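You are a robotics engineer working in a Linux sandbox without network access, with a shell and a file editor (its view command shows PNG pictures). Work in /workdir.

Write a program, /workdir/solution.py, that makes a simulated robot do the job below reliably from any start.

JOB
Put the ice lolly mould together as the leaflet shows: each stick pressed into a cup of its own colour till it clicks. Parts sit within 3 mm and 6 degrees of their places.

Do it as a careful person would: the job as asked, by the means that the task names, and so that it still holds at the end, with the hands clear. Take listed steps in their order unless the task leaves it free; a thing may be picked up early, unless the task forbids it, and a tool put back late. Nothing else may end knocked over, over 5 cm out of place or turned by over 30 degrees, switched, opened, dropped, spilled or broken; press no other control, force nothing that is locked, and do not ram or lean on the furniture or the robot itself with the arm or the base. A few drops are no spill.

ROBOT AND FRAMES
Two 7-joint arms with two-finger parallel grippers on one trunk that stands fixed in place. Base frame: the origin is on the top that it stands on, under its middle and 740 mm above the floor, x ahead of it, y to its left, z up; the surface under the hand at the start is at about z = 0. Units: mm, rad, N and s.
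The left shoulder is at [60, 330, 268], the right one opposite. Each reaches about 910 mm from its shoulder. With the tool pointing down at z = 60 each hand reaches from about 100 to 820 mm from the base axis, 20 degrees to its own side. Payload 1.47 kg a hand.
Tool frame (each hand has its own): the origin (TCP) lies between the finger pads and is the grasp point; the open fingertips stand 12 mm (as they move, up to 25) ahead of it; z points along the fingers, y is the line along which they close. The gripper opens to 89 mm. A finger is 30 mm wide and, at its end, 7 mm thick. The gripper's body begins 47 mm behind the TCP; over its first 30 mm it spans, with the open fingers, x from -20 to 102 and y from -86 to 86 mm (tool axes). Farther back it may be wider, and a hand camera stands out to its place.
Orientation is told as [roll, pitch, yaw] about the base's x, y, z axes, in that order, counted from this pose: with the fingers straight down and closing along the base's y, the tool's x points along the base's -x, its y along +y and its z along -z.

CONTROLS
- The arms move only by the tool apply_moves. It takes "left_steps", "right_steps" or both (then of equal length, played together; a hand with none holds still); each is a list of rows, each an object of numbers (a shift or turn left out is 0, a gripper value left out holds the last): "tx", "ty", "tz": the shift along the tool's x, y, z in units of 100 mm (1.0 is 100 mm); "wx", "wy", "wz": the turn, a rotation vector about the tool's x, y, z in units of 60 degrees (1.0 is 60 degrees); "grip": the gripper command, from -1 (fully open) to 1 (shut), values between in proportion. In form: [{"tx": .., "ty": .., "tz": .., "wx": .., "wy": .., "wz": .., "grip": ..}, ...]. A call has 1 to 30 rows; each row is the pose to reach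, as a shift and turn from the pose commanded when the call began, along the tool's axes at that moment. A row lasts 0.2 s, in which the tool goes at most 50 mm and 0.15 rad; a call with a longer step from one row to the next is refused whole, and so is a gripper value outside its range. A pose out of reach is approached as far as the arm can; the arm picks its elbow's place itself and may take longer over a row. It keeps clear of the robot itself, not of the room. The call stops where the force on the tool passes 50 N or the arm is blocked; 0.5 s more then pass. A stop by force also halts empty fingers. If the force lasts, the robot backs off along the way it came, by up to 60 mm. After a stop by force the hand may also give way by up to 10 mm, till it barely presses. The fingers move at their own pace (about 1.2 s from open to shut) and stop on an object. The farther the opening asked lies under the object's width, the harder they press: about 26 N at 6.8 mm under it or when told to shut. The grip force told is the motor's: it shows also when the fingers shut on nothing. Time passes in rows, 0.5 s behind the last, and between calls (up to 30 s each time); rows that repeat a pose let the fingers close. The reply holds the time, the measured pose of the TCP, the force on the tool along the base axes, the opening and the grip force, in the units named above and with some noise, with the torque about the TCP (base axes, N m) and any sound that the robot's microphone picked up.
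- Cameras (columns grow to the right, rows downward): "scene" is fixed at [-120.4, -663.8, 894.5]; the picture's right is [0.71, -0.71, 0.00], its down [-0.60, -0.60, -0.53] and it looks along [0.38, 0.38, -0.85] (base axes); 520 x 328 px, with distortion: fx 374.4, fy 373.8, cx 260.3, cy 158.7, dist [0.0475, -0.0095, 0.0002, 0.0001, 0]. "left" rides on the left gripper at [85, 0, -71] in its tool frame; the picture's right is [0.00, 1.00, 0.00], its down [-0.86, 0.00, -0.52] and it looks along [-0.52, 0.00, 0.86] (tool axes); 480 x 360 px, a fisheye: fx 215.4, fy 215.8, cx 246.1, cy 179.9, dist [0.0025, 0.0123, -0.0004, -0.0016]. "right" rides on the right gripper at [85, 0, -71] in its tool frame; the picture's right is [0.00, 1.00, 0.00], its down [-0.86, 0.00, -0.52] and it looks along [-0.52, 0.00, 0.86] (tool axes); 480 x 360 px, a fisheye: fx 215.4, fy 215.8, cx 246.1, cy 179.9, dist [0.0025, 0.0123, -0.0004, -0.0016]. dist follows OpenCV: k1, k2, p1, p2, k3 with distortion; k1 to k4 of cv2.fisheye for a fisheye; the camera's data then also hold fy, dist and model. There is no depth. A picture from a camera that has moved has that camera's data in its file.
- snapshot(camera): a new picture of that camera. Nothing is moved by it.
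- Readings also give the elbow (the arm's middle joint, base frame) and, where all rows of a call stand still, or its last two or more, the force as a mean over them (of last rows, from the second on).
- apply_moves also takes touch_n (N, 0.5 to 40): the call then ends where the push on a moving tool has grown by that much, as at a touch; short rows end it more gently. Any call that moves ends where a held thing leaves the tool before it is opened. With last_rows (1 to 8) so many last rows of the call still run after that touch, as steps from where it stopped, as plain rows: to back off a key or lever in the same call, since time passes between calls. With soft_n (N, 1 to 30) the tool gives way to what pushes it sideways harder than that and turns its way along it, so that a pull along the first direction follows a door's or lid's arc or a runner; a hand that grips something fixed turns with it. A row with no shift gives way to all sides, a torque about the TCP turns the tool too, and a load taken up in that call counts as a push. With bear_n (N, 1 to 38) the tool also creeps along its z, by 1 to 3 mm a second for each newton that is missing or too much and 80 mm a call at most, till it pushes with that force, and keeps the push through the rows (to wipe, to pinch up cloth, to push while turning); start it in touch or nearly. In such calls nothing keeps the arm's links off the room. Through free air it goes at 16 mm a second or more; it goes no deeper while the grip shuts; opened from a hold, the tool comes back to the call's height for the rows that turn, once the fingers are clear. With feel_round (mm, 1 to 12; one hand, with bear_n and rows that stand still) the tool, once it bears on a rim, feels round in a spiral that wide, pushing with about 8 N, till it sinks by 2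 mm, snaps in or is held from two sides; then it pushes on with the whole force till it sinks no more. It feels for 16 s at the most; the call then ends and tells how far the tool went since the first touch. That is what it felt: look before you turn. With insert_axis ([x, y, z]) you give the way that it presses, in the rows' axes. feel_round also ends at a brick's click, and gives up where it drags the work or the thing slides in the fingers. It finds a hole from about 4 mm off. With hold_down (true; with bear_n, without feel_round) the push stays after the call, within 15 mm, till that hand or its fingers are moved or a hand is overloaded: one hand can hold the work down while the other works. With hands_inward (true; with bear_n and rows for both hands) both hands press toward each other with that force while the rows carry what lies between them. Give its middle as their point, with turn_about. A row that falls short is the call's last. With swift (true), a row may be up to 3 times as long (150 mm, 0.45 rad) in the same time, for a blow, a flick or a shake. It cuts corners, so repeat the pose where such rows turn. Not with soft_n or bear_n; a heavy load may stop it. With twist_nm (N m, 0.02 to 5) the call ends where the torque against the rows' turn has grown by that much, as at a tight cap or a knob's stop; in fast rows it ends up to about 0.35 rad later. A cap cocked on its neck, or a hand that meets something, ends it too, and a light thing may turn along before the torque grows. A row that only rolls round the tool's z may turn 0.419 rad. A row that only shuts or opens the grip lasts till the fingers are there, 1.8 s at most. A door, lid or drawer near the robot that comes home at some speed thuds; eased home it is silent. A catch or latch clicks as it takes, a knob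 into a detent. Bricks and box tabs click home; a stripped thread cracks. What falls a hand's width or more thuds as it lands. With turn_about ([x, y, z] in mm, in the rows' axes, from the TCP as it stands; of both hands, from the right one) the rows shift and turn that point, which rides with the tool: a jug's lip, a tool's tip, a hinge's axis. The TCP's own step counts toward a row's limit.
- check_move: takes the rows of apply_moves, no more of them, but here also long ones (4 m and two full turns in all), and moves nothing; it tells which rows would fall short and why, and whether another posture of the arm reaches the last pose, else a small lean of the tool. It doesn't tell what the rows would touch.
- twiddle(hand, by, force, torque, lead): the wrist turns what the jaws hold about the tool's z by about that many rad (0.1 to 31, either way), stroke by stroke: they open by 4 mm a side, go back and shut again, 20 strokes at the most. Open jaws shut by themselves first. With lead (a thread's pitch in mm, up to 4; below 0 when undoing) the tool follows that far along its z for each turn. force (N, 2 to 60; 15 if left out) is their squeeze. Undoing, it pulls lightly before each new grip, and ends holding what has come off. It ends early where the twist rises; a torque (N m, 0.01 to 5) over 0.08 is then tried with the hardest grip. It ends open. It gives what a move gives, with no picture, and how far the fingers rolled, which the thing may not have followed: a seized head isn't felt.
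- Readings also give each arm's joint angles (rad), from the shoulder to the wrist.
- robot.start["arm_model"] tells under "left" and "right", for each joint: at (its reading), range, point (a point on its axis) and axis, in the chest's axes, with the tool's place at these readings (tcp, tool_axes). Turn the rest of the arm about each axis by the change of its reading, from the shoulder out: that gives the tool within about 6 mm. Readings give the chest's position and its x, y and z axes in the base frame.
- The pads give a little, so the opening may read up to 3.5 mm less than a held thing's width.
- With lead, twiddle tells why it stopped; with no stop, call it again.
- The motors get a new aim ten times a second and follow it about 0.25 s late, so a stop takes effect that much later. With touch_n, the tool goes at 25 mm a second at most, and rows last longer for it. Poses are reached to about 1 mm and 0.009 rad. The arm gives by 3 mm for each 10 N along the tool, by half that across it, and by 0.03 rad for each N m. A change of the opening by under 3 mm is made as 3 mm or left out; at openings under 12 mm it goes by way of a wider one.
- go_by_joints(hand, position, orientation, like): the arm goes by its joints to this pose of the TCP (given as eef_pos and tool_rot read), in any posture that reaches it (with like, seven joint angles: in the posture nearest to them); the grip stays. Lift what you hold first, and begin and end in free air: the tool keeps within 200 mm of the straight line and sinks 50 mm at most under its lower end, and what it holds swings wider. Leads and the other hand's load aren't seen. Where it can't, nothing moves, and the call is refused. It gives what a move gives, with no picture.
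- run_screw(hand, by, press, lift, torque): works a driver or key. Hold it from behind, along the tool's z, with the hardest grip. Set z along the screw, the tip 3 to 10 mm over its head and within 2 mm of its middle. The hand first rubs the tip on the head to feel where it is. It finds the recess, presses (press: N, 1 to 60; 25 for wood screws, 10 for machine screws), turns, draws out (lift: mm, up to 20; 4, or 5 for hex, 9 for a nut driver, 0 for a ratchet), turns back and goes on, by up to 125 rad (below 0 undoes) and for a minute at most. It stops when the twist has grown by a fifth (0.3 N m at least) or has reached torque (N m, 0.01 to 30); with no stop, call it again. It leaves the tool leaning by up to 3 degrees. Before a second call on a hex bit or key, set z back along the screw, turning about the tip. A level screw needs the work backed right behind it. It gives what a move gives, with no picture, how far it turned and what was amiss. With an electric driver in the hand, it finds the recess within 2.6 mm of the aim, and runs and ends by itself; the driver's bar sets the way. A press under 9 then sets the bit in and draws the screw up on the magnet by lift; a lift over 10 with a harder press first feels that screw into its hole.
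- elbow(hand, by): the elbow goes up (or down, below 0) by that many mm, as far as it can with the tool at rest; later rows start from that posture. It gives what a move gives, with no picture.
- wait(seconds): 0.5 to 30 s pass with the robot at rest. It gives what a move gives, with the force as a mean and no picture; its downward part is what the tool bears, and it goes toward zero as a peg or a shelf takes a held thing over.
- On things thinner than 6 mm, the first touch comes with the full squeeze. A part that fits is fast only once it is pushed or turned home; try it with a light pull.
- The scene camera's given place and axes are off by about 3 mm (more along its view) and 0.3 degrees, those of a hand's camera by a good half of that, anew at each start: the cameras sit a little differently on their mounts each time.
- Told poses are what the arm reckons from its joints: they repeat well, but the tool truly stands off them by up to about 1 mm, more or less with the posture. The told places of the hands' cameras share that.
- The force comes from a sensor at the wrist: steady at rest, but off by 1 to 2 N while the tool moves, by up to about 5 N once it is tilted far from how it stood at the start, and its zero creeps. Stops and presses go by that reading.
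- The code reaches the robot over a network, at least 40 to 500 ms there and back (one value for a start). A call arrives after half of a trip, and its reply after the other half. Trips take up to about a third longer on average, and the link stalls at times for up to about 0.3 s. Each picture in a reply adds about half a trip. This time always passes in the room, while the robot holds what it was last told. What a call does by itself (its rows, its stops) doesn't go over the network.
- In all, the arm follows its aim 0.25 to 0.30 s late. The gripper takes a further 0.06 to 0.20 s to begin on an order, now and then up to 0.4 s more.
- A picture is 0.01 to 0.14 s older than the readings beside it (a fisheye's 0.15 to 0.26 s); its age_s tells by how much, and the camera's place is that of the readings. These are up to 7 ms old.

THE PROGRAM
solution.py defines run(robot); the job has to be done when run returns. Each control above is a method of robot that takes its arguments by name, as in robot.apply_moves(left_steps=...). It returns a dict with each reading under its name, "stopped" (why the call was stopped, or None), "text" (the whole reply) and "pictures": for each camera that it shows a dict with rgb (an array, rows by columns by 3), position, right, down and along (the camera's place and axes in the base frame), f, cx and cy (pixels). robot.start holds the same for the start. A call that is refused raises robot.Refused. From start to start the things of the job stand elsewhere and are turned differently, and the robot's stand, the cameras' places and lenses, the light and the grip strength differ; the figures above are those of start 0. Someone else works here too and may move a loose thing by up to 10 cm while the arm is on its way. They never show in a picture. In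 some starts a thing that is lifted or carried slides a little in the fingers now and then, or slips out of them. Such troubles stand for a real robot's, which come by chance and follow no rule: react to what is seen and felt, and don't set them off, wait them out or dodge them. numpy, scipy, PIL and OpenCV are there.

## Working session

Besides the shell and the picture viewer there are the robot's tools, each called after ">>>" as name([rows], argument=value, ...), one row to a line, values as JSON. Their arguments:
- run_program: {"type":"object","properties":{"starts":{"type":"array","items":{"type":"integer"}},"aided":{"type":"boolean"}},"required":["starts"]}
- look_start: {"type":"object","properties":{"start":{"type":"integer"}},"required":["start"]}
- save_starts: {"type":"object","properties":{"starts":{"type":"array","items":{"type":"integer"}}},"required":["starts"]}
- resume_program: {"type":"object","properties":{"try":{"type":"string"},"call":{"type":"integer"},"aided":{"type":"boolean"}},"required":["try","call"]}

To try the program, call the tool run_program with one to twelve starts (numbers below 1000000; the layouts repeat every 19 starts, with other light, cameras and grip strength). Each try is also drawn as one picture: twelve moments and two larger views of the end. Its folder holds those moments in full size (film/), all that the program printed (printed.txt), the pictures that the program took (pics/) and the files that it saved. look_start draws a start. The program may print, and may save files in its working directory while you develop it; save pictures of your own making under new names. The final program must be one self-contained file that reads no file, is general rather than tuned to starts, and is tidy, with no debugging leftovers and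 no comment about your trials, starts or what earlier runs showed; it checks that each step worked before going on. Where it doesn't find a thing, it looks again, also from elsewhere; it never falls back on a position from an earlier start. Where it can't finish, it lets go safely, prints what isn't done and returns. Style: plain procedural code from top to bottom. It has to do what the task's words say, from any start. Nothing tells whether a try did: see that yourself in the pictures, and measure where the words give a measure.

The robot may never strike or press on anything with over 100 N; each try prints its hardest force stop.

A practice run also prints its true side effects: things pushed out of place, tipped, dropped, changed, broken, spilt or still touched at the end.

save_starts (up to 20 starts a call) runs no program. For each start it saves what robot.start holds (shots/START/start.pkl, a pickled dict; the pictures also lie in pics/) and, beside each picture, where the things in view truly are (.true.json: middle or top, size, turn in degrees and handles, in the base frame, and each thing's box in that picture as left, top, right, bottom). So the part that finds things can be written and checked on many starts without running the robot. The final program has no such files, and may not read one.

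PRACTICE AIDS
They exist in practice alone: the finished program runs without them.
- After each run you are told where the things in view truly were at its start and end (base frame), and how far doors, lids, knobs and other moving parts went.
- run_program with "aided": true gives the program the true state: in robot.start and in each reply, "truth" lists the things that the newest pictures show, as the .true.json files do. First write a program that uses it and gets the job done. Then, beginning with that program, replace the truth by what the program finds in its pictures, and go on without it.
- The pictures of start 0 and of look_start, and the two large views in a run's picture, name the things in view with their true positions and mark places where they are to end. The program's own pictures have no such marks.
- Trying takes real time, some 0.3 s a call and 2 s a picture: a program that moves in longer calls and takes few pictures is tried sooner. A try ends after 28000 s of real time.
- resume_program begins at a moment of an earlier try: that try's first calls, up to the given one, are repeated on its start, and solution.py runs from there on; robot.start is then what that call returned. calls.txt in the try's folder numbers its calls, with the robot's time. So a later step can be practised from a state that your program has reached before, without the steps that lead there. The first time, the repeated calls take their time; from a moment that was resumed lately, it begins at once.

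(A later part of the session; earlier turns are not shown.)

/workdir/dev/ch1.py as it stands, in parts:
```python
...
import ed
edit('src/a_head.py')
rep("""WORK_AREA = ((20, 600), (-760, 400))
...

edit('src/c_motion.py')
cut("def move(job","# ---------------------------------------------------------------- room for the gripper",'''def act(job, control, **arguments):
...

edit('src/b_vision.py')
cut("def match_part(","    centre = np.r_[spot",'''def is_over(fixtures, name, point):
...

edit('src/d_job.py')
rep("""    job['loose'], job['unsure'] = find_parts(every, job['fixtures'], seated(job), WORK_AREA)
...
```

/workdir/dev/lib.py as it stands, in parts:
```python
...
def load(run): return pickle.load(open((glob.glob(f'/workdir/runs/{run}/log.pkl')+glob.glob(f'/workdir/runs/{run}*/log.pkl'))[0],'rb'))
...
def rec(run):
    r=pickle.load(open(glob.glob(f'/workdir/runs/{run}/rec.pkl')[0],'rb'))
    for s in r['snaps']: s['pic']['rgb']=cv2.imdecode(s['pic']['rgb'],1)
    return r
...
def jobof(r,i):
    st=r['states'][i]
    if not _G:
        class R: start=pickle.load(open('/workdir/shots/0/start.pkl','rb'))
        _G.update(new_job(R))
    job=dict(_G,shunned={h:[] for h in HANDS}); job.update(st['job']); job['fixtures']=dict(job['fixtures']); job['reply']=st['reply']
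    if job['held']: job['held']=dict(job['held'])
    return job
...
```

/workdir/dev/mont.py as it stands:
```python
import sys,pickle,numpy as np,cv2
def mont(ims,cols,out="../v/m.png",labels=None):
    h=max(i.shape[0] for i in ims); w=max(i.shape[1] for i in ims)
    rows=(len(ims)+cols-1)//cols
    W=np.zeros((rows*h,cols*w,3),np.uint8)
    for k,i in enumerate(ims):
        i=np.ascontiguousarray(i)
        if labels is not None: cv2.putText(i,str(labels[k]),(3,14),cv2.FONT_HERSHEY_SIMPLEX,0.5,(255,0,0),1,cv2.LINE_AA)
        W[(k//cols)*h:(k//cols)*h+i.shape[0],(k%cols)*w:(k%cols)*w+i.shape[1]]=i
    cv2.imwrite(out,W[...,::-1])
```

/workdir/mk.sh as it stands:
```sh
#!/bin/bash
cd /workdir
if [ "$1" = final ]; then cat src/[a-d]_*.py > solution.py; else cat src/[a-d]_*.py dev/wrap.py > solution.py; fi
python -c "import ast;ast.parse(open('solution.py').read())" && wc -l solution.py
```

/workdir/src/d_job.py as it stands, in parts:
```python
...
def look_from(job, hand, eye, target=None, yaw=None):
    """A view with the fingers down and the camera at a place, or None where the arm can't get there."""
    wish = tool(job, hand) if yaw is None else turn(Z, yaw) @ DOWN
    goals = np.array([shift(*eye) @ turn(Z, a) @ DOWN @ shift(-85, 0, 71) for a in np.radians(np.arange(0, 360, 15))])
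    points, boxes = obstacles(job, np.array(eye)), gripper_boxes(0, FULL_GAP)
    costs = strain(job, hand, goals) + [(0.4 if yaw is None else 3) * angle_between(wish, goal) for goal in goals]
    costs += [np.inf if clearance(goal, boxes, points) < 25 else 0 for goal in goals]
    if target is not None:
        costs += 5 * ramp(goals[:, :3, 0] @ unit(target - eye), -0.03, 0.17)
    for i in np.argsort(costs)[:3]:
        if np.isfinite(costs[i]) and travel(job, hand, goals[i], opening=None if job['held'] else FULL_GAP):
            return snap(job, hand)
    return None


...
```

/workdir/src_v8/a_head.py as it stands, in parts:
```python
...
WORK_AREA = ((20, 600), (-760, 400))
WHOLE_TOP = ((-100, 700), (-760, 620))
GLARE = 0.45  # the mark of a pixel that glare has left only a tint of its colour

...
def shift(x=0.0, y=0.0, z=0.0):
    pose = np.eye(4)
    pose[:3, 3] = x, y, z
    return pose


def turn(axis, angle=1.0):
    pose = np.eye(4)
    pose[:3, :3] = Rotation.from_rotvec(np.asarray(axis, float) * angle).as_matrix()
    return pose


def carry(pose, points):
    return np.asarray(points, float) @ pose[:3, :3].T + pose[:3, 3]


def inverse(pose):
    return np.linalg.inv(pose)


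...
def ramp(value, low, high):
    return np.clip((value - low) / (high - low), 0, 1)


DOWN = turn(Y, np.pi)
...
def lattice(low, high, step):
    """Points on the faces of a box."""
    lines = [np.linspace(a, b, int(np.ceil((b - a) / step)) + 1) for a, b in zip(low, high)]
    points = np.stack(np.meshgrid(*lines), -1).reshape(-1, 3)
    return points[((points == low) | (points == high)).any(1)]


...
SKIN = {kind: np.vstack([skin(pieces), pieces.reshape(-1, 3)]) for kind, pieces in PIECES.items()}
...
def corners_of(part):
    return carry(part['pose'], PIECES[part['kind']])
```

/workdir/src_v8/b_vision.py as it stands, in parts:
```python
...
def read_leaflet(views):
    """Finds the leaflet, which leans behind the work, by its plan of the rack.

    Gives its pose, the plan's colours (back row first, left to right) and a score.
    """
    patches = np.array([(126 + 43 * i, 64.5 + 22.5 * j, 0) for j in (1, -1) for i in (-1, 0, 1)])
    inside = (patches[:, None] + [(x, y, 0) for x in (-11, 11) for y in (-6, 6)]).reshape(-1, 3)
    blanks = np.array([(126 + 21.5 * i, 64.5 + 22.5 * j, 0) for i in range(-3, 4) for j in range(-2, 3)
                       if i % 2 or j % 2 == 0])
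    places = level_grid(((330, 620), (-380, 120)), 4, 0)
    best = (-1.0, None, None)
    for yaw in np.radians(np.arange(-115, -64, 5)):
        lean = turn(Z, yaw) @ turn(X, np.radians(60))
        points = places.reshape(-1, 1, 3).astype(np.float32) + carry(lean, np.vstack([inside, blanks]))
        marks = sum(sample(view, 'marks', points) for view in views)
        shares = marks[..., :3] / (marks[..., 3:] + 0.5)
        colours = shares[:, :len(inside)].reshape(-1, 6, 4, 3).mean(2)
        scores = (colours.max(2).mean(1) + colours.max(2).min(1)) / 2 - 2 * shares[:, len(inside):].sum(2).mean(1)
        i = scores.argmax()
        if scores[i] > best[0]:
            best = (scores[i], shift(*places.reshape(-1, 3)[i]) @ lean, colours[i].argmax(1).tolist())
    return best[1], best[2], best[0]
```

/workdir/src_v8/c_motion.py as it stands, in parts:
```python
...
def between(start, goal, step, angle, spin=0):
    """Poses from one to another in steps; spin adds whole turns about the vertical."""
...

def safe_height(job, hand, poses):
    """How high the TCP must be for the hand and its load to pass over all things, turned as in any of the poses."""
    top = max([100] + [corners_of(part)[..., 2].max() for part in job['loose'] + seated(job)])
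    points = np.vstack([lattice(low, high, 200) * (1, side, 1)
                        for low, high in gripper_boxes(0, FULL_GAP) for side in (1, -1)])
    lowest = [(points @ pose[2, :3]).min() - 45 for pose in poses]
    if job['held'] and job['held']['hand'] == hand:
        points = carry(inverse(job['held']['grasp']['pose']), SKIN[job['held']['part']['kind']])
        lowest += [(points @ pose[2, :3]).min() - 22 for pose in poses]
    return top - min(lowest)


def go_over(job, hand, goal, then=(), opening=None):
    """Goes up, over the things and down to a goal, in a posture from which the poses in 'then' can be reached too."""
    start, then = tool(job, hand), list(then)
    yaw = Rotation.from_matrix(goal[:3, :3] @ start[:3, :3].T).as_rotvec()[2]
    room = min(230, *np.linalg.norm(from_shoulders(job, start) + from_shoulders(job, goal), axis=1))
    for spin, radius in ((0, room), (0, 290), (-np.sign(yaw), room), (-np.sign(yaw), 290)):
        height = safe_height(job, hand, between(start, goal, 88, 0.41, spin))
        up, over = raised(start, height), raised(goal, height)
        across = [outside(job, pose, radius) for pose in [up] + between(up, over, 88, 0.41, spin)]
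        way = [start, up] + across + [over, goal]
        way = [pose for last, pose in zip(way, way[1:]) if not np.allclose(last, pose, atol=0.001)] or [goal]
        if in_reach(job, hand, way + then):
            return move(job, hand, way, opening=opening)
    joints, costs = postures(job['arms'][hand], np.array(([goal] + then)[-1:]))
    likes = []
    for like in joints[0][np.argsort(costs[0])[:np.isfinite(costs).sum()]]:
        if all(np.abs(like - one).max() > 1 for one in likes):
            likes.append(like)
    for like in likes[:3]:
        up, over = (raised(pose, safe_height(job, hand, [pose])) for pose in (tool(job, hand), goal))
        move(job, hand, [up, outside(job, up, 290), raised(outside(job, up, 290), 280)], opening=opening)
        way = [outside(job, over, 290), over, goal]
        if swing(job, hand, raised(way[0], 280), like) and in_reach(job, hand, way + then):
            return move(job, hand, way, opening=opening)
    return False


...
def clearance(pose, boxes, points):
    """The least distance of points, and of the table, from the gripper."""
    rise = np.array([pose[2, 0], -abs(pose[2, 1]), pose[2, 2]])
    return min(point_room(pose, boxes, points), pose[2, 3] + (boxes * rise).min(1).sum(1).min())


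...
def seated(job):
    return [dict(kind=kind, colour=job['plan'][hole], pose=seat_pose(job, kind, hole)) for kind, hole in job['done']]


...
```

```bash
cd /workdir; cat dev/lib.py; cat dev/sl.sh; cat dev/lg.py
```

```text
import pickle,glob,time,sys
exec(''.join(open(f).read() for f in sorted(glob.glob('/workdir/src/[a-d]_*.py'))))
def load(run): return pickle.load(open((glob.glob(f'/workdir/runs/{run}/log.pkl')+glob.glob(f'/workdir/runs/{run}*/log.pkl'))[0],'rb'))
def tool_of(st,h):
    T=np.eye(4); T[:3,:3]=Rotation.from_euler('xyz',st[h+'_tool_rot']).as_matrix(); T=T@DOWN; T[:3,3]=st[h+'_eef_pos']; return T
def views_of(L):
    out=[]
    for l in L:
        v=make_view(l['pic'],tool_of(l['state'],l['cam']),l['state'][l['cam']+'_finger_gap'],np.eye(4)); v['tag']=l['tag']; v['cam']=l['cam']; v['rgb']=l['pic']['rgb']; out.append(v)
    return out
def truth_of(L):
    T={}
    for l in L:
        for t in l['truth']:
            if 'centre' in t: T[(t['name'],tuple(t['centre']))]=t
    return list(T.values())
def yaw_of(p): return np.degrees(np.arctan2(p[1,0],p[0,0]))
def w180(a): return (a+90)%180-90
def draw(view,parts,fix={},s=2):
    im=cv2.resize(view['rgb'],None,fx=s,fy=s,interpolation=cv2.INTER_CUBIC)
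    def dots(P,c):
        for u,v in (project(view,P)+.5)*s-.5:
            if 0<=u<im.shape[1]-1 and 0<=v<im.shape[0]-1: im[int(round(v)),int(round(u))]=c
    for p in parts:
        try: dots(part_outline(view,p)[0],(0,255,255))
        except Exception as e: pass
    for n,e in (('rack',RACK_EDGES),('stand',STAND_EDGES)):
        if n in fix: dots(fixture_outline(view,fix[n],e)[0],(255,0,0))
    return im
from mont import mont
def rec(run):
    r=pickle.load(open(glob.glob(f'/workdir/runs/{run}/rec.pkl')[0],'rb'))
    for s in r['snaps']: s['pic']['rgb']=cv2.imdecode(s['pic']['rgb'],1)
    return r
def vw(r,i,mounts=None):
    s=r['snaps'][i]; mounts=mounts or r['states'][-1]['job']['mounts']
    v=make_view(s['pic'],s['tool'],s['gap'],mounts[s['hand']]); v['rgb']=s['pic']['rgb']; return v
def zoom(view,c,parts=(),size=130,px=450,fix={}):
    c=np.array(c,float); ax,P=window(view,c,px,size/px)
    view=dict(view); im=np.ascontiguousarray(sample(view,'rgb',P)); fr=sample(view,'marks',P)[...,3]
    im[(cv2.dilate(fr,np.ones((3,3)))>0.02)&(fr<=0.02)]=(255,0,0)
    for p in parts:
        pts,n=part_outline(view,p); o,tr=find_edges(view,pts,n,2.5,p['colour'])
        for q,t in zip(flatten(view,c,ax,pts)*px/size+px/2,tr): cv2.circle(im,(int(q[0]),int(q[1])),1,(0,255,255) if t>.5 else (255,0,255),-1)
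    return im[::-1,::-1]
_G={}
def jobof(r,i):
    st=r['states'][i]
    if not _G:
        class R: start=pickle.load(open('/workdir/shots/0/start.pkl','rb'))
        _G.update(new_job(R))
    job=dict(_G,shunned={h:[] for h in HANDS}); job.update(st['job']); job['fixtures']=dict(job['fixtures']); job['reply']=st['reply']
    if job['held']: job['held']=dict(job['held'])
    return job
def heldpart(job):
    h=job['held']; return dict(h['part'],pose=tool(job,h['hand'])@inverse(h['grasp']['pose']))
#!/bin/bash
awk -v a=$2 -v b=$3 '$1+0>a && $1+0<b' /workdir/runs/$1/log.txt | grep -v "check:\|go_by_joints\|REFUSED" | grep -i "fill \|survey ->\|INJECT\|look_closely\|MOVED\|FAILED\|PUT\|hand_over\|pick_up\|left the tool\|close_on -> F" | sed 's/rack \[.*loose/loose/; s/mounts.*//; s/np.int64//g; s/\.0\b//g' | cut -c1-220
import sys,glob,re
for pat in sys.argv[1:]:
  for d in sorted(glob.glob(f'/workdir/runs/{pat}*')):
    try: L=open(d+'/log.txt').read().split('\n')
    except Exception: continue
    print('==',d.split('/')[-1],L[-2] if len(L)>1 else '','| handovers',sum('hand_over w' in l for l in L),'joints',sum('go_by_joints [' in l for l in L))
    for l in L[:-2]:
        if 'check:' in l: continue
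        if re.search(r'FAILED|MOVED|MISSED|BLOCKED|DROPPED|STUCK|LOST|NOT FOUND|OUT OF|PUT DOWN|REFUSED|False|NOTHING|Traceback|Error|File ',l) or ('stop:' in l and 'changed by' not in l): print('  ',re.sub(r' +',' ',l)[:170])
```

```bash
cd /workdir; mkdir -p dev/v; python - <<'EOF'
import glob,json,cv2,numpy as np,os
d='runs/025_start111/'
ps=sorted(glob.glob(d+'pics/*.png'),key=lambda p:int(os.path.basename(p).split('_')[0]))
calls=[l.split() for l in open(d+'calls.txt') if 'snapshot' in l]
print(len(ps),len(calls))
ps=ps[-len(calls):]
ims=[]
for p,c in list(zip(ps,calls))[-30:]:
    j=json.load(open(p[:-4]+'.json'))
    im=cv2.resize(cv2.imread(p),(320,240),interpolation=cv2.INTER_AREA)
    cv2.putText(im,f"{c[0]} {c[1]}s {os.path.basename(p)[:-4].split('_')[1][0]} {[int(x) for x in j['position']]}",(2,14),0,0.45,(0,255,255),1)
    ims.append(im)
cv2.imwrite('dev/v/m.png',np.vstack([np.hstack(ims[i:i+5]) for i in range(0,30,5)]))
EOF
```

```text
193 190
```

View /workdir/dev/v/m.png

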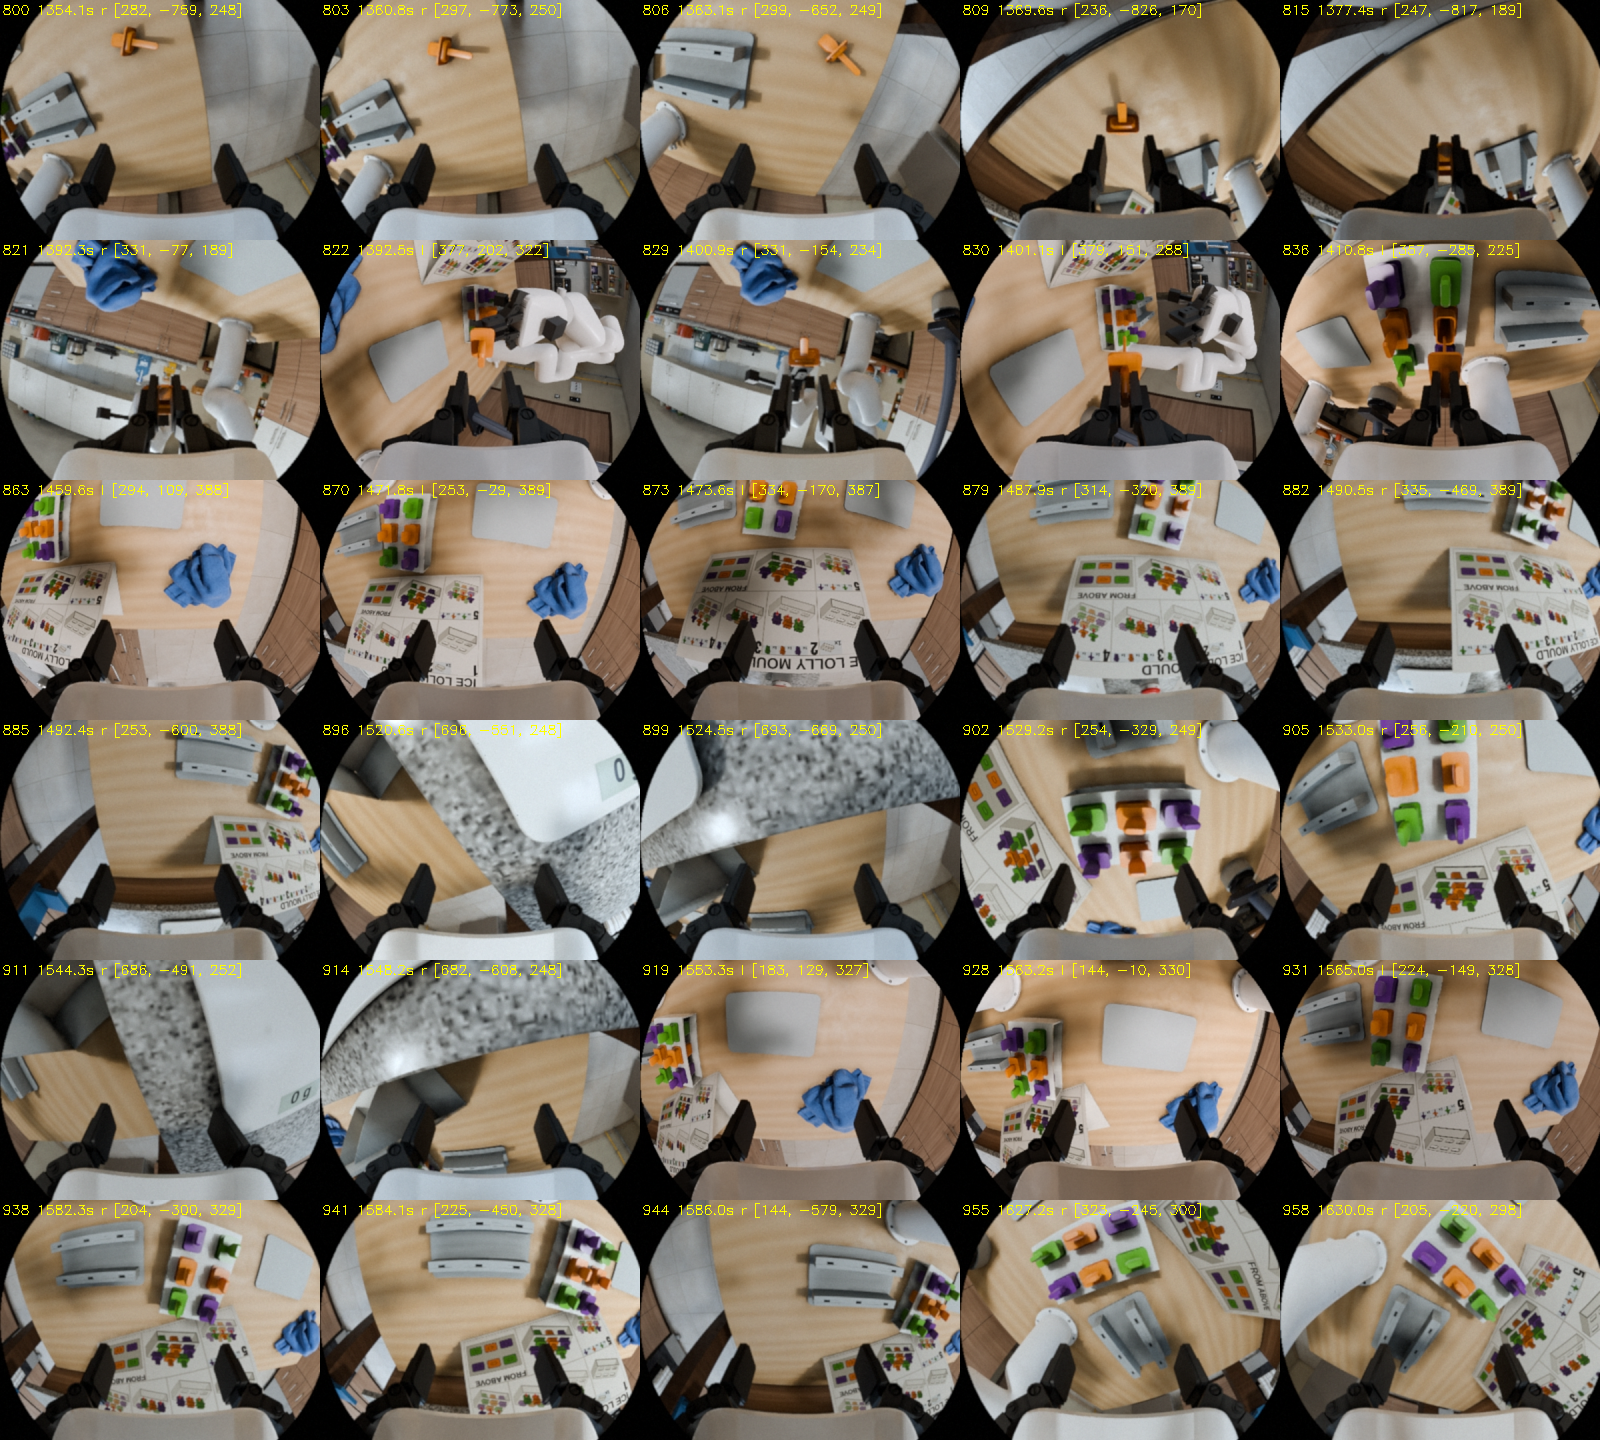

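```bash
cd /workdir; grep -h -c "press_stick -> seated" runs/0{15,19,24}_*/log.txt | paste -sd+ | bc; grep -n "press_stick -> left\|press_home ->" runs/0{15,19,24}_*/log.txt | cut -c1-120; echo; grep -h -B9 "press_stick -> seated" runs/015_start5/log.txt | tail -22 | cut -c1-200
```

```text
runs/019_start57/log.txt:137: 819.0 c417   press_home -> None rack [270.3, -144.0] y-84.5 ERR[0.3, 0.0] 0.5
runs/019_start57/log.txt:161: 943.0 c480   press_home -> None rack [269.8, -143.4] y-84.4 ERR[-0.2, -0.4] -0.4
runs/019_start57/log.txt:202:1173.7 c602   press_home -> None rack [269.4, -144.4] y-84.5 ERR[-0.6, -1.4] -0.5
runs/019_start57/log.txt:235:1355.4 c702   press_home -> None rack [270.6, -144.9] y-84.4 ERR[0.6, -0.9] -0.4
runs/019_start63/log.txt:220:1056.7 c580   press_home -> None rack [254.4, -215.6] y-99.1 ERR[1.4, -0.6] -0.1
runs/019_start63/log.txt:232:1131.7 c616   press_home -> None rack [254.0, -215.7] y-99.3 ERR[1.0, -0.7] -0.3
runs/019_start63/log.txt:241:1195.0 c648   press_home -> None rack [253.5, -215.5] y-99.5 ERR[0.5, -0.5] -0.5
runs/019_start63/log.txt:250:1261.0 c680   press_home -> None rack [253.9, -215.7] y-99.2 ERR[0.9, -0.7] -0.2
runs/019_start63/log.txt:259:1315.6 c712   press_home -> None rack [253.9, -215.5] y-99.3 ERR[0.9, -0.5] -0.3
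runs/019_start63/log.txt:268:1381.2 c744   press_home -> None rack [253.7, -215.9] y-99.3 ERR[0.7, -0.9] -0.3
runs/019_start63/log.txt:277:1436.7 c776   press_home -> None rack [253.6, -215.5] y-99.3 ERR[0.6, -0.5] -0.3
runs/019_start75/log.txt:204: 953.3 c577   press_home -> None rack [328.8, -196.7] y-92.8 ERR[-0.2, -1.7] 0.2
runs/024_start77/log.txt:159: 726.0 c452   press_home -> None rack [263.3, -190.0] y-18.4 ERR[1.3, -3.0] -0.4
runs/024_start90/log.txt:219: 837.1 c536   press_home -> True rack [251.2, -215.3] y-139.1 ERR[0.2, -1.3] -0.1
runs/024_start93/log.txt:124: 659.1 c367   press_home -> None rack [298.1, -196.6] y-78.5 ERR[0.1, -0.6] -0.5
runs/024_start93/log.txt:141: 787.6 c421   press_home -> None rack [298.2, -195.4] y-78.8 ERR[0.2, 0.6] -0.8
runs/024_start93/log.txt:205:1129.6 c604   press_home -> None rack [300.3, -197.5] y-79.7 ERR[0.3, 0.5] -0.7
runs/024_start93/log.txt:212:1179.7 c632   press_home -> None rack [299.8, -198.1] y-79.6 ERR[-0.2, -0.1] -0.6
runs/024_start93/log.txt:224:1237.2 c666   press_home -> None rack [299.8, -198.0] y-79.4 ERR[-0.2, -0.0] -0.4
runs/024_start93/log.txt:236:1294.6 c700   press_home -> None rack [299.9, -199.0] y-79.4 ERR[-0.1, -1.0] -0.4
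runs/024_start93/log.txt:245:1352.7 c732   press_home -> None rack [300.1, -198.4] y-79.5 ERR[0.1, -0.4] -0.5
runs/024_start93/log.txt:257:1409.8 c766   press_home -> None rack [299.8, -198.2] y-79.5 ERR[-0.2, -0.2] -0.5
runs/024_start93/log.txt:266:1468.5 c798   press_home -> None rack [299.8, -198.0] y-79.5 ERR[-0.2, -0.0] -0.5
runs/024_start93/log.txt:279:1536.6 c838   press_home -> None rack [300.1, -198.6] y-79.4 ERR[0.1, -0.6] -0.4
bash: bc: command not found
grep: runs/015_start5/log.txt: No such file or directory
```

```bash
cd /workdir; grep -h "survey ->" runs/0{15,19,24}_*/log.txt | grep -o "unsure.*mounts" | sed 's/np.int64//g; s/ mounts//' | grep -v "unsure \[\]" | cut -c1-260; grep -h "survey ->" runs/0{15,19,24}_*/log.txt | grep -o "leaflet [^p]*" | sort | uniq | head -40
```

```text
unsure [((0), [330.0, -760.0])]
unsure [((0), [335.0, -760.0])]
unsure [((0), [335.0, -760.0])]
unsure [((0), [320.0, -760.0])]
unsure [((0), [330.0, -760.0])]
unsure [((0), [340.0, -760.0]), ((0), [310.0, -525.0])]
unsure [((0), [335.0, -760.0])]
unsure [((0), [330.0, -760.0])]
unsure [((0), [340.0, -760.0]), ((0), [370.0, -760.0])]
unsure [((0), [340.0, -760.0])]
unsure [((0), [335.0, -760.0])]
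unsure [((0), [440.0, 120.0])]
unsure [((0), [445.0, 125.0]), ((0), [415.0, 125.0]), ((0), [475.0, 125.0]), ((0), [455.0, 155.0]), ((0), [440.0, 95.0]), ((0), [395.0, -705.0])]
unsure [((0), [435.0, 115.0]), ((0), [465.0, 120.0]), ((0), [405.0, 115.0]), ((0), [455.0, 150.0])]
unsure [((0), [380.0, 570.0]), ((0), [345.0, 570.0]), ((0), [335.0, 525.0]), ((0), [370.0, 520.0]), ((0), [305.0, 565.0]), ((0), [305.0, 520.0]), ((0), [275.0, 570.0])]
unsure [((0), [335.0, -760.0])]
unsure [((1), [230.0, 205.0]), ((1), [230.0, 235.0]), ((0), [245.0, -380.0]), ((0), [240.0, -410.0]), ((1), [230.0, 175.0]), ((1), [200.0, 210.0]), ((0), [245.0, -350.0]), ((0), [215.0, -390.0]), ((0), [300.0, 520.0])]
unsure [((1), [225.0, 205.0]), ((1), [230.0, 235.0]), ((1), [220.0, 175.0]), ((0), [80.0, 65.0]), ((0), [90.0, 95.0]), ((0), [75.0, 35.0]), ((1), [235.0, 265.0]), ((1), [195.0, 195.0]), ((1), [255.0, 215.0]), ((1), [200.0, 225.0]), ((0), [60.0, 90.0]), ((1), [
unsure [((0), [245.0, -380.0]), ((0), [240.0, -410.0]), ((0), [695.0, -475.0]), ((0), [665.0, -470.0]), ((0), [245.0, -350.0]), ((0), [215.0, -385.0])]
unsure [((1), [225.0, 205.0]), ((1), [230.0, 235.0]), ((1), [220.0, 175.0]), ((1), [200.0, 225.0]), ((1), [255.0, 215.0]), ((1), [195.0, 195.0]), ((0), [330.0, -760.0]), ((1), [250.0, 185.0]), ((1), [230.0, 265.0])]
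unsure [((1), [230.0, 205.0]), ((0), [245.0, -380.0]), ((1), [230.0, 235.0]), ((0), [240.0, -410.0]), ((1), [230.0, 175.0]), ((0), [245.0, -350.0]), ((0), [215.0, -390.0])]
unsure [((1), [225.0, 205.0]), ((1), [230.0, 235.0]), ((1), [220.0, 175.0]), ((1), [235.0, 265.0]), ((1), [200.0, 225.0]), ((1), [195.0, 195.0]), ((1), [255.0, 215.0]), ((0), [150.0, 525.0]), ((1), [250.0, 185.0]), ((0), [150.0, 495.0]), ((0), [150.0, 455.0])]
unsure [((1), [225.0, 205.0]), ((1), [225.0, 235.0]), ((1), [220.0, 175.0]), ((1), [255.0, 215.0]), ((1), [195.0, 200.0]), ((0), [180.0, 515.0]), ((1), [230.0, 265.0]), ((1), [250.0, 185.0]), ((0), [330.0, -760.0])]
unsure [((1), [260.0, -90.0]), ((1), [290.0, -95.0]), ((1), [265.0, -120.0]), ((1), [230.0, -90.0]), ((1), [260.0, -60.0]), ((1), [290.0, -65.0])]
unsure [((1), [265.0, -95.0]), ((1), [295.0, -95.0]), ((1), [245.0, -70.0]), ((1), [235.0, -100.0]), ((1), [275.0, -125.0]), ((1), [275.0, -65.0])]
unsure [((1), [265.0, -95.0]), ((1), [290.0, -115.0]), ((1), [295.0, -85.0]), ((1), [260.0, -65.0]), ((1), [235.0, -90.0]), ((1), [260.0, -125.0]), ((0), [330.0, -760.0])]
unsure [((1), [265.0, -95.0]), ((1), [295.0, -100.0]), ((1), [245.0, -70.0]), ((1), [275.0, -125.0]), ((1), [235.0, -100.0]), ((1), [275.0, -65.0])]
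unsure [((1), [265.0, -95.0]), ((1), [295.0, -100.0]), ((1), [235.0, -95.0]), ((1), [265.0, -65.0]), ((1), [265.0, -125.0]), ((1), [295.0, -70.0])]
unsure [((1), [250.0, -85.0]), ((0), [695.0, -445.0]), ((0), [695.0, -475.0])]
unsure [((1), [265.0, -95.0]), ((1), [290.0, -115.0]), ((1), [295.0, -85.0]), ((1), [235.0, -95.0]), ((1), [260.0, -65.0]), ((1), [260.0, -125.0]), ((0), [335.0, -760.0])]
unsure [((1), [265.0, -95.0]), ((1), [295.0, -100.0]), ((1), [245.0, -70.0])]
unsure [((1), [265.0, -95.0]), ((1), [295.0, -100.0]), ((1), [235.0, -95.0]), ((1), [265.0, -125.0]), ((1), [265.0, -65.0]), ((1), [295.0, -70.0])]
unsure [((0), [245.0, -335.0]), ((0), [240.0, -365.0]), ((0), [245.0, -305.0]), ((2), [290.0, -430.0])]
unsure [((0), [340.0, -760.0]), ((1), [310.0, -540.0]), ((1), [305.0, -405.0])]
unsure [((1), [305.0, -400.0])]
unsure [((0), [340.0, -760.0]), ((1), [295.0, -370.0]), ((1), [285.0, -405.0])]
unsure [((0), [335.0, -760.0])]
unsure [((2), [260.0, -505.0]), ((0), [305.0, -325.0])]
unsure [((0), [695.0, -630.0])]
unsure [((0), [335.0, -760.0])]
unsure [((0), [375.0, -545.0]), ((0), [395.0, -570.0]), ((2), [285.0, -175.0]), ((0), [405.0, -540.0]), ((0), [345.0, -545.0]), ((0), [365.0, -575.0]), ((0), [370.0, -515.0]), ((2), [310.0, -155.0])]
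unsure [((2), [295.0, -195.0]), ((2), [295.0, -165.0]), ((2), [325.0, -195.0]), ((2), [300.0, -225.0]), ((2), [265.0, -195.0])]
unsure [((0), [375.0, -545.0]), ((0), [395.0, -570.0])]
unsure [((0), [415.0, 70.0]), ((0), [385.0, 70.0]), ((0), [355.0, 70.0]), ((0), [335.0, -760.0]), ((0), [445.0, 70.0]), ((0), [310.0, -525.0]), ((0), [415.0, 100.0])]
unsure [((2), [330.0, -125.0]), ((2), [325.0, -95.0]), ((2), [325.0, -155.0]), ((2), [300.0, -125.0]), ((2), [360.0, -125.0])]
unsure [((2), [330.0, -125.0]), ((2), [360.0, -120.0]), ((0), [405.0, 125.0]), ((0), [375.0, 85.0]), ((2), [300.0, -130.0]), ((2), [340.0, -95.0]), ((0), [310.0, -520.0]), ((2), [325.0, -155.0]), ((2), [310.0, -100.0]), ((0), [375.0, 115.0]), ((2), [370.0, -90
unsure [((2), [325.0, -120.0]), ((2), [325.0, -150.0]), ((2), [325.0, -90.0]), ((2), [355.0, -120.0]), ((2), [295.0, -120.0]), ((0), [695.0, -615.0]), ((2), [350.0, -190.0])]
unsure [((0), [400.0, 125.0]), ((0), [380.0, 100.0]), ((0), [430.0, 135.0]), ((0), [340.0, -760.0]), ((0), [355.0, 135.0]), ((0), [310.0, -520.0])]
unsure [((0), [260.0, -440.0])]
unsure [((0), [335.0, -760.0])]
unsure [((0), [340.0, -760.0])]
unsure [((0), [370.0, -75.0]), ((0), [395.0, -55.0]), ((0), [400.0, -85.0]), ((0), [365.0, -45.0]), ((0), [340.0, -80.0]), ((0), [370.0, -105.0]), ((0), [425.0, -60.0]), ((0), [150.0, 530.0]), ((0), [150.0, 500.0]), ((0), [150.0, 470.0])]
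unsure [((0), [330.0, -125.0]), ((0), [335.0, -155.0]), ((0), [325.0, -95.0]), ((0), [340.0, -200.0]), ((0), [300.0, -120.0])]
unsure [((0), [280.0, -320.0]), ((1), [305.0, -360.0])]
unsure [((0), [470.0, 125.0]), ((0), [495.0, 145.0]), ((1), [305.0, -365.0]), ((0), [20.0, -60.0])]
unsure [((0), [335.0, -760.0]), ((1), [310.0, -370.0])]
unsure [((0), [335.0, -760.0])]
unsure [((1), [435.0, -335.0]), ((0), [-20.0, -10.0])]
unsure [((1), [435.0, -315.0])]
unsure [((1), [440.0, -315.0])]
leaflet [402.0, -248.0] y-90.0 
leaflet [406.0, -268.0] y-90.0 
leaflet [426.0, -152.0] y-95.0 
leaflet [426.0, -208.0] y-90.0 
leaflet [426.0, -212.0] y-90.0 
leaflet [434.0, -164.0] y-90.0 
leaflet [438.0, -152.0] y-90.0 
leaflet [438.0, -244.0] y-90.0 
leaflet [442.0, -156.0] y-90.0 
leaflet [442.0, -228.0] y-85.0 
leaflet [442.0, -260.0] y-85.0 
leaflet [446.0, -128.0] y-95.0 
leaflet [446.0, -148.0] y-95.0 
leaflet [446.0, -160.0] y-90.0 
leaflet [450.0, -128.0] y-95.0 
leaflet [454.0, -168.0] y-90.0 
leaflet [458.0, -128.0] y-85.0 
leaflet [458.0, -268.0] y-90.0 
leaflet [462.0, -152.0] y-85.0 
leaflet [462.0, -188.0] y-90.0 
leaflet [462.0, -192.0] y-90.0 
leaflet [462.0, -272.0] y-85.0 
leaflet [466.0, -148.0] y-85.0 
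leaflet [470.0, -268.0] y-90.0 
```

```bash
cd /workdir; cp solution.py dev/final_v8.py; ./mk.sh; cat >> solution.py <<'EOF'
_run2 = run
def run(robot):
    print('START', robot.start.get('heard'), robot.start['text'][:600])
    r = robot.snapshot(camera='scene')
    for t in r.get('truth') or []:
        if 'orange' in t['name']: print({k: t[k] for k in t if k in ('name', 'centre', 'yaw', 'tilt')})
    _run2(robot)
EOF
```

```text
1724 solution.py
```

>>> resume_program(try="025_start111", call=845, aided=true)

```text
start 111: the program ran to its end; ended at 2857 s after 817 calls; force stops 0; side effects: none; picture: runs/026_start111/film.png
truly, at the start (base frame, mm): lolly rack middle [269.0, -226.0, 30.0], turned 167.0 degrees; purple lolly cup middle [185.0, -17.0, 46.0], turned -96.0 degrees; orange lolly cup middle [366.0, 49.0, 14.0], turned 109.0 degrees; green lolly cup middle [321.0, -54.0, 38.0], turned -112.0 degrees; green lolly cup middle [249.0, 1.0, 46.0], turned -63.0 degrees; orange lolly cup middle [166.0, 55.0, 46.0], turned 89.0 degrees; purple lolly cup middle [313.0, 107.0, 46.0], turned -104.0 degrees; purple lolly stick middle [230.0, -448.0, 27.0], turned -94.0 degrees; orange lolly stick middle [189.0, -386.0, 55.0], turned -91.0 degrees; green lolly stick middle [121.0, -518.0, 18.0], turned 159.0 degrees; green lolly stick middle [269.0, -388.0, 55.0], turned -91.0 degrees; orange lolly stick middle [297.0, -547.0, 26.0], turned 137.0 degrees; purple lolly stick middle [187.0, -458.0, 55.0], turned -87.0 degrees; lolly mould leaflet middle [499.0, -245.0, 133.0], turned -90.0 degrees; lolly cup board middle [233.0, 51.0, 4.0], turned -96.0 degrees; blue school t-shirt middle [450.0, 224.0, 32.0], its own corners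 (two of the hem, then the upper outer ends) [[371.0, 220.0, 1.0], [443.0, 228.0, 1.0], [499.0, 126.0, 1.0], [395.0, 301.0, 1.0]], the middle of its top edge [534.0, 202.0, 5.0], 20% lying open
truly, at the end (base frame, mm): lolly rack middle [272.0, -239.0, 30.0], turned 166.0 degrees; purple lolly cup middle [339.0, -222.0, 46.0], turned 166.0 degrees; orange lolly cup middle [265.0, -270.0, 46.0], turned 166.0 degrees; green lolly cup middle [219.0, -194.0, 46.0], turned 166.0 degrees; green lolly cup middle [324.0, -285.0, 46.0], turned -14.0 degrees; orange lolly cup middle [279.0, -208.0, 46.0], turned -15.0 degrees; purple lolly cup middle [204.0, -255.0, 46.0], turned -14.0 degrees; purple lolly stick middle [204.0, -255.0, 76.0], turned -14.0 degrees; orange lolly stick middle [279.0, -208.0, 76.0], turned -15.0 degrees; green lolly stick middle [324.0, -285.0, 75.0], turned 166.0 degrees; green lolly stick middle [219.0, -194.0, 76.0], turned 165.0 degrees; orange lolly stick middle [265.0, -270.0, 76.0], turned 165.0 degrees; purple lolly stick middle [339.0, -222.0, 76.0], turned -15.0 degrees; lolly stick board middle [227.0, -459.0, 28.0], turned -91.0 degrees; blue school t-shirt middle [450.0, 224.0, 32.0], its own corners (two of the hem, then the upper outer ends) [[371.0, 220.0, 1.0], [443.0, 228.0, 1.0], [499.0, 126.0, 1.0], [395.0, 301.0, 1.0]], the middle of its top edge [534.0, 202.0, 5.0], 20% lying open; kitchen scale middle [780.0, -500.0, 169.0], turned 0.0 degrees
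truly, parts that move: dial turns from 0 (shut) to 355 (open) degrees: 0 at the start, 0 to 0 on the way, 0 at the end
START None time: 1428.6
left_eef_pos: [259.7, -266.2, 168.4]
left_tool_rot: [-0.009, -0.267, 2.925]
left_ft_force: [0.7, 0.9, -0.9]
left_ft_torque: [-0.12, 0.12, 0.03]
left_finger_gap: 83.2
left_gripper_force: 0.0
left_joint angles: [0.768, 0.883, 0.731, 1.086, -0.309, 1.466, 1.161]
left_elbow: [215.9, 130.1, 424.0]
right_eef_pos: [410.3, -639.8, 290.3]
right_tool_rot: [0.002, 0.003, 2.093]
right_ft_force: [-0.3, -0.2, 1.0]
right_ft_torque: [0.03, -0.06, 0.01]
right_finger_gap: 22.8
right_gripper_force: 0.1
right_joint angles: [-0.653, -0.038, -0.07, 1.906, -0.005, 1.272, 0.328]
right_elbow: [89.8, -358.
{'name': 'orange lolly cup', 'centre': [268.0, -268.0, 140.0], 'yaw': 168.0, 'tilt': 3}
{'name': 'orange lolly cup', 'centre': [270.0, -203.0, 46.0], 'yaw': -12.0, 'tilt': 0}
{'name': 'orange lolly stick', 'centre': [270.0, -203.0, 76.0], 'yaw': -12.0, 'tilt': 1}
{'name': 'orange lolly stick', 'centre': [297.0, -626.0, 19.0], 'yaw': 102.0, 'tilt': 68}
Not done: the green cup for hole 1.
Not done: the orange cup for hole 2.
Not done: the purple cup for hole 3.
Not done: the purple cup for hole 4.
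Not done: the green stick for hole 1.
Not done: the orange stick for hole 2.
Not done: the purple stick for hole 3.
Not done: the purple stick for hole 4.
```

```bash
cd /workdir; grep -H "TRUTH MOVED" runs/0*/log.txt | cut -c1-190 | awk '{print}' | grep -v "lolly rack" | head -20; echo; grep -H "TRUTH MOVED" runs/0*/log.txt | grep "lolly rack" | wc -l; python - <<'EOF'
import glob,json,os,numpy as np
# farthest camera places in the unaided batch
for d in sorted(glob.glob('/workdir/runs/025_*')):
    P=np.array([json.load(open(p))['position'] for p in glob.glob(d+'/pics/*.json') if 'scene' not in p])
    print(d[-3:],len(P),P.min(0).round(),P.max(0).round(), 'waits',sum('wait' in l for l in open(d+'/calls.txt')))
EOF
```

```text
runs/013_start15/log.txt: 478.3 c274     TRUTH MOVED lolly cup board [282.0, 45.0, 4.0] -90.0 -> [289.0, 38.0, 4.0] -91.0
runs/015_start16/log.txt: 615.5 c383     TRUTH MOVED lolly mould leaflet [501.0, -245.0, 133.0] -90.0 -> [508.0, -247.0, 133.0] -88.0
runs/026_start111/log.txt:2282.8 c495   TRUTH MOVED lolly mould leaflet [499.0, -245.0, 133.0] -90.0 -> [554.0, -219.0, 133.0] -103.0

3
100 92 [ -18. -730.  134.] [467. 216. 430.] waits 0
101 96 [ -17. -730.  154.] [466. 227. 439.] waits 0
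102 104 [ -18. -731.  183.] [454. 267. 384.] waits 0
103 96 [ 116. -635.  119.] [513. 251. 439.] waits 0
104 88 [ 145. -580.  120.] [452. 224. 428.] waits 0
105 96 [ 119. -699.  173.] [467. 268. 388.] waits 0
106 109 [ -16. -730.  170.] [456. 206. 418.] waits 1
107 101 [ 102. -633.  140.] [468. 258. 440.] waits 1
108 92 [ -17. -730.  167.] [408. 206. 427.] waits 0
109 88 [ -16. -731.  167.] [446. 258. 419.] waits 0
110 117 [ -17. -730.  168.] [440. 275. 439.] waits 1
111 192 [ -17. -827.  140.] [696. 262. 419.] waits 2
```

```bash
cd /workdir; awk '$1+0>2190 && $1+0<2300' runs/026_start111/log.txt | cut -c1-230; echo; awk '$1+0>570 && $1+0<625' runs/015_start16/log.txt | cut -c1-230
```

```text
2190.3 c433   look_closely -> right [337.0, -217.0, 58.0] views 2 P78 loose 9 pu-cup[337.0, -217.0, 58.0] t2 y164 sup0.57 sc1422 ERR[1.2, 1.0, 12.3] dt2 dy-2 S46
2190.3 c433   pick_up right cost 9.8 w42 z[0.0, -0.0, -1.0] tip[0.0, 0.0, 65.0] spare 22 skew 0
2208.1 c442     close_on -> False gap 64.0 off [-0.0, -2.0, -67.2]
2208.1 c442   pick_up -> MISSED
2208.1 c442 fill -> MISSED
2208.1 c442 fill cup 3 purple S47
2218.6 c448   look_closely -> right [337.0, -217.0, 58.0] views 2 P81 loose 8 pu-cup[339.0, -217.0, 58.0] t1 y163 sup0.63 sc1481 ERR[0.7, 0.9, 11.9] dt1 dy-3 S48
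2218.6 c448   pick_up right cost 9.6 w42 z[0.0, -0.0, -1.0] tip[0.0, -0.0, 58.0] spare 14 skew 0
2230.9 c456     close_on -> False gap 56.0 off [0.7, 0.4, -70.1]
2230.9 c456   pick_up -> MISSED
2230.9 c456 fill -> MISSED
2230.9 c456 fill cup 1 orange S49
2232.6 c460   check: right hand would fall short: row 6 (row 6: the arm would meet the robot's body; short by 11.0 mm and 0.017 rad; another posture of the arm reaches the last pose)
2232.6 c461   check: right hand would fall short: row 7 (row 7: the arm would meet the robot's body; short by 11.0 mm and 0.017 rad; another posture of the arm reaches the last pose)
2242.1 c465   look_closely -> right [270.0, -205.0, 12.0] views 2 P84 loose 5 or-cup[279.0, -203.0, 54.0] t7 y166 sup0.57 sc1003 ERR[1.4, 2.1, 7.8] dt7 dy-0 S50
2247.9 c468   REFUSED go_by_joints it found no way there; nothing moved
2255.1 c474   look_closely -> left [455.0, 165.0, 12.0] views 2 P86 loose 5  S51
2255.1 c475   check: left hand would fall short: row 1 (row 1: joint 7 at its end (1 is at the shoulder); short by 6.0 mm and 0.0 rad; another posture of the arm reaches the last pose)
2255.1 c476   check: left hand would fall short: row 1 (row 1: joint 7 at its end (1 is at the shoulder); short by 6.0 mm and 0.0 rad; another posture of the arm reaches the last pose)
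2255.1 c477   check: left hand would fall short: row 1, 2, 3, 4, 5, 6, 7, 8 (row 1: joint 7 at its end (1 is at the shoulder); short by 2.0 mm and 0.332 rad; another posture of the arm reaches the last pose)
2255.1 c478   check: left hand would fall short: row 1, 2, 3, 4, 5, 6, 7, 8 (row 1: joint 7 at its end (1 is at the shoulder); short by 2.0 mm and 0.332 rad; another posture of the arm reaches the last pose)
2257.5 c480   go_by_joints ['left'] [556.0, 102.0, 280.0] like [0.3, 0.3, 0.1, 1.8, -0.0, 1.0, -2.4] q [0.3, 0.2, 0.2, 1.6, -0.0, 1.3, -2.4]
2270.0 c486   look_closely -> left [475.0, 140.0, 12.0] views 2 P88 loose 5  S52
2277.3 c492   look_closely -> left [279.0, -203.0, 54.0] views 2 P90 loose 5 or-stick[275.0, -209.0, 62.0] t1 y164 sup0.55 sc1084 ERR[-1.8, -3.6, -13.6] dt-0 dy-2 S53
2277.3 c492 fill -> MOVED
2277.3 c492 fill cup 1 orange S54
2282.8 c495   TRUTH MOVED lolly mould leaflet [499.0, -245.0, 133.0] -90.0 -> [554.0, -219.0, 133.0] -103.0
2286.8 c498   look_closely -> left [535.0, 135.0, 12.0] views 2 P92 loose 5  S55
2294.3 c504   look_closely -> left [515.0, 175.0, 12.0] views 2 P94 loose 5  S56
2299.6 c510   look_closely -> left [395.0, 160.0, 12.0] views 2 P96 loose 5  S57
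2299.6 c510 fill -> NOT FOUND
2299.6 c510 survey 1

 576.7 c359   press_stick -> seated rack [270.6, -224.1] y-12.7 ERR[-1.4, 0.9] 0.3
 576.7 c359 fill -> seated
 576.7 c359 fill stick 4 orange S44
 576.7 c360   check: right hand would fall short: row 4, 5 (row 4: joint 6, 7 at its end (1 is at the shoulder); short by 19.0 mm and 0.052 rad; another posture of the arm reaches the last pose)
 576.7 c361   check: right hand would fall short: row 5, 6, 7 (row 5: joint 6, 7 at its end (1 is at the shoulder); short by 32.0 mm and 0.122 rad; another posture of the arm reaches the last pose)
 576.7 c362   check: right hand would fall short: row 8, 9, 10, 11, 12, 13, 14, 15 (row 8: the arm would meet the robot's body; short by 19.0 mm and 0.384 rad; another posture of the arm reaches the last pose)
 594.6 c370   look_closely -> right [298.0, -547.0, 24.0] views 2 P67 loose 2 or-stick[297.0, -546.0, 28.0] t125 y137 sup0.86 sc1258 ERR[0.3, 0.8, 1.6] dt1 dy-0 S45
 594.6 c370   pick_up right cost 18.8 w9 z[-0.0, -1.0, 0.0] tip[-6.0, 5.0, 48.5] spare 22 skew 0
 594.6 c371     check: right hand would fall short: row 2, 3, 4, 5, 6 (row 2: joint 7 at its end (1 is at the shoulder); short by 30.0 mm and 0.157 rad; another posture of the arm reaches the last pose)
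 594.6 c372     check: right hand would fall short: row 2, 3, 4, 5, 6 (row 2: joint 7 at its end (1 is at the shoulder); short by 30.0 mm and 0.157 rad; another posture of the arm reaches the last pose)
 612.9 c380     close_on -> True gap 6.0 off [-0.1, 0.9, -0.7]
 615.5 c383     TRUTH MOVED lolly mould leaflet [501.0, -245.0, 133.0] -90.0 -> [508.0, -247.0, 133.0] -88.0
 615.5 c383     see_held -> right or-stick[296.0, -548.0, 116.0] t119 y138 sup0.93 sc65 ERR[-0.1, 0.9, -0.2] dt1 dy2 w9 z[0.04, -0.99, -0.12] tip[-5.5, 7.3, 50.7] gap 3.6 P69 S46
 615.5 c383   hand_over w48 z[0.0, 1.0, -0.0] tip[0.0, 9.0, 51.5] S47
```

```bash
cd /workdir; python - <<'EOF'
def sub(p,a,b):
    s=open(p).read(); assert s.count(a)==1,(p,a,s.count(a)); open(p,'w').write(s.replace(a,b))
sub('src/a_head.py',"WHOLE_TOP = ((-100, 700), (-760, 620))\n","WHOLE_TOP = ((-100, 600), (-760, 620))\nLEAFLET_LEAN = np.radians(60)\n")
sub('src/b_vision.py',"lean = turn(Z, yaw) @ turn(X, np.radians(60))","lean = turn(Z, yaw) @ turn(X, LEAFLET_LEAN)")
s=open('src/c_motion.py').read()
i=s.index('def safe_height'); j=s.index('def go_over')
new='''def leaflet_height(job, points):
    """How high the leaflet stands under each point, with some room to spare round it."""
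    if 'leaflet' not in job['fixtures']:
        return 0
    local = carry(inverse(job['fixtures']['leaflet'] @ turn(X, -LEAFLET_LEAN)), points)
    return 265 * ramp(local[:, 1], 0, 153) * (np.abs(local[:, 0]) < 255)


def safe_height(job, hand, poses):
    """How high the TCP must be for the hand and its load to pass over all things in any of the poses."""
    top = max([100] + [corners_of(part)[..., 2].max() for part in job['loose'] + seated(job)])
    bodies = [(lattice(low, high, 50) * (1, side, 1), 45)
              for low, high in gripper_boxes(0, FULL_GAP) for side in (1, -1)]
    if job['held'] and job['held']['hand'] == hand:
        bodies.append((carry(inverse(job['held']['grasp']['pose']), SKIN[job['held']['part']['kind']]), 22))
    points = np.vstack([body for body, _ in bodies])
    margins = np.concatenate([np.full(len(body), margin) for body, margin in bodies])
    return max((np.maximum(top, leaflet_height(job, carry(pose, points))) + margins - points @ pose[2, :3]).max()
               for pose in poses)


'''
open('src/c_motion.py','w').write(s[:i]+new+s[j:])
sub('src/d_job.py',"    costs += [np.inf if clearance(goal, boxes, points) < 25 else 0 for goal in goals]\n",
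"    costs += [np.inf if clearance(goal, boxes, points) < 25 or goal[0, 3] > WORK_AREA[0][1] else 0 for goal in goals]\n")
EOF
./mk.sh; awk 'length>120' src/*.py | wc -l
cd dev; cat > t50.py <<'EOF'
from lib import *
r=rec('026_start111')
old={}
exec(''.join(open(f).read() for f in sorted(glob.glob('/workdir/src_v8/[a-d]_*.py'))),old)
job=jobof(r,52)
print(job['fixtures']['leaflet'].round(2))
def P(x,y,z,yaw=0): return shift(x,y,z)@turn(Z,yaw)@DOWN
for a,b in ((P(540,100,179),P(279,-203,179)),(P(259,-265,170),P(600,-550,179)),(P(300,50,120),P(330,-214,120)),(P(330,-214,120,3),P(320,-450,120,3)),(P(420,-214,179),P(410,-640,290)),(P(330,-214,120),P(330,-214,120))):
    ps=between(a,b,88,0.41); t=time.time(); h=safe_height(job,'left',ps); t=time.time()-t
    print(a[:3,3],b[:3,3],round(old['safe_height'](job,'left',ps)),round(h),round(t,4))
EOF
python t50.py
```

```text
1734 solution.py
0
[[   0.      0.5    -0.87  406.  ]
 [  -1.      0.     -0.   -248.  ]
 [   0.      0.87    0.5     0.  ]
 [   0.      0.      0.      1.  ]]
[540. 100. 179.] [ 279. -203.  179.] 169 239 0.0019
[ 259. -265.  170.] [ 600. -550.  179.] 169 334 0.0016
[300.  50. 120.] [ 330. -214.  120.] 169 169 0.0014
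[ 330. -214.  120.] [ 320. -450.  120.] 169 169 0.0023
[ 420. -214.  179.] [ 410. -640.  290.] 169 169 0.0018
[ 330. -214.  120.] [ 330. -214.  120.] 169 169 0.0041
```

```bash
cd /workdir; sed -i 's/height = safe_height(job, hand, between(start, goal, 88, 0.41, spin))/height = safe_height(job, hand, between(start, goal, 40, 0.41, spin))/' src/c_motion.py; grep -n "safe_height" src/*.py; ./mk.sh; grep -n "^FAULT" solution.py
```

```text
src/c_motion.py:176:def safe_height(job, hand, poses):
src/c_motion.py:195:        height = safe_height(job, hand, between(start, goal, 40, 0.41, spin))
src/c_motion.py:208:        up, over = (raised(pose, safe_height(job, hand, [pose])) for pose in (tool(job, hand), goal))
1734 solution.py
1624:FAULT = 0.0
```

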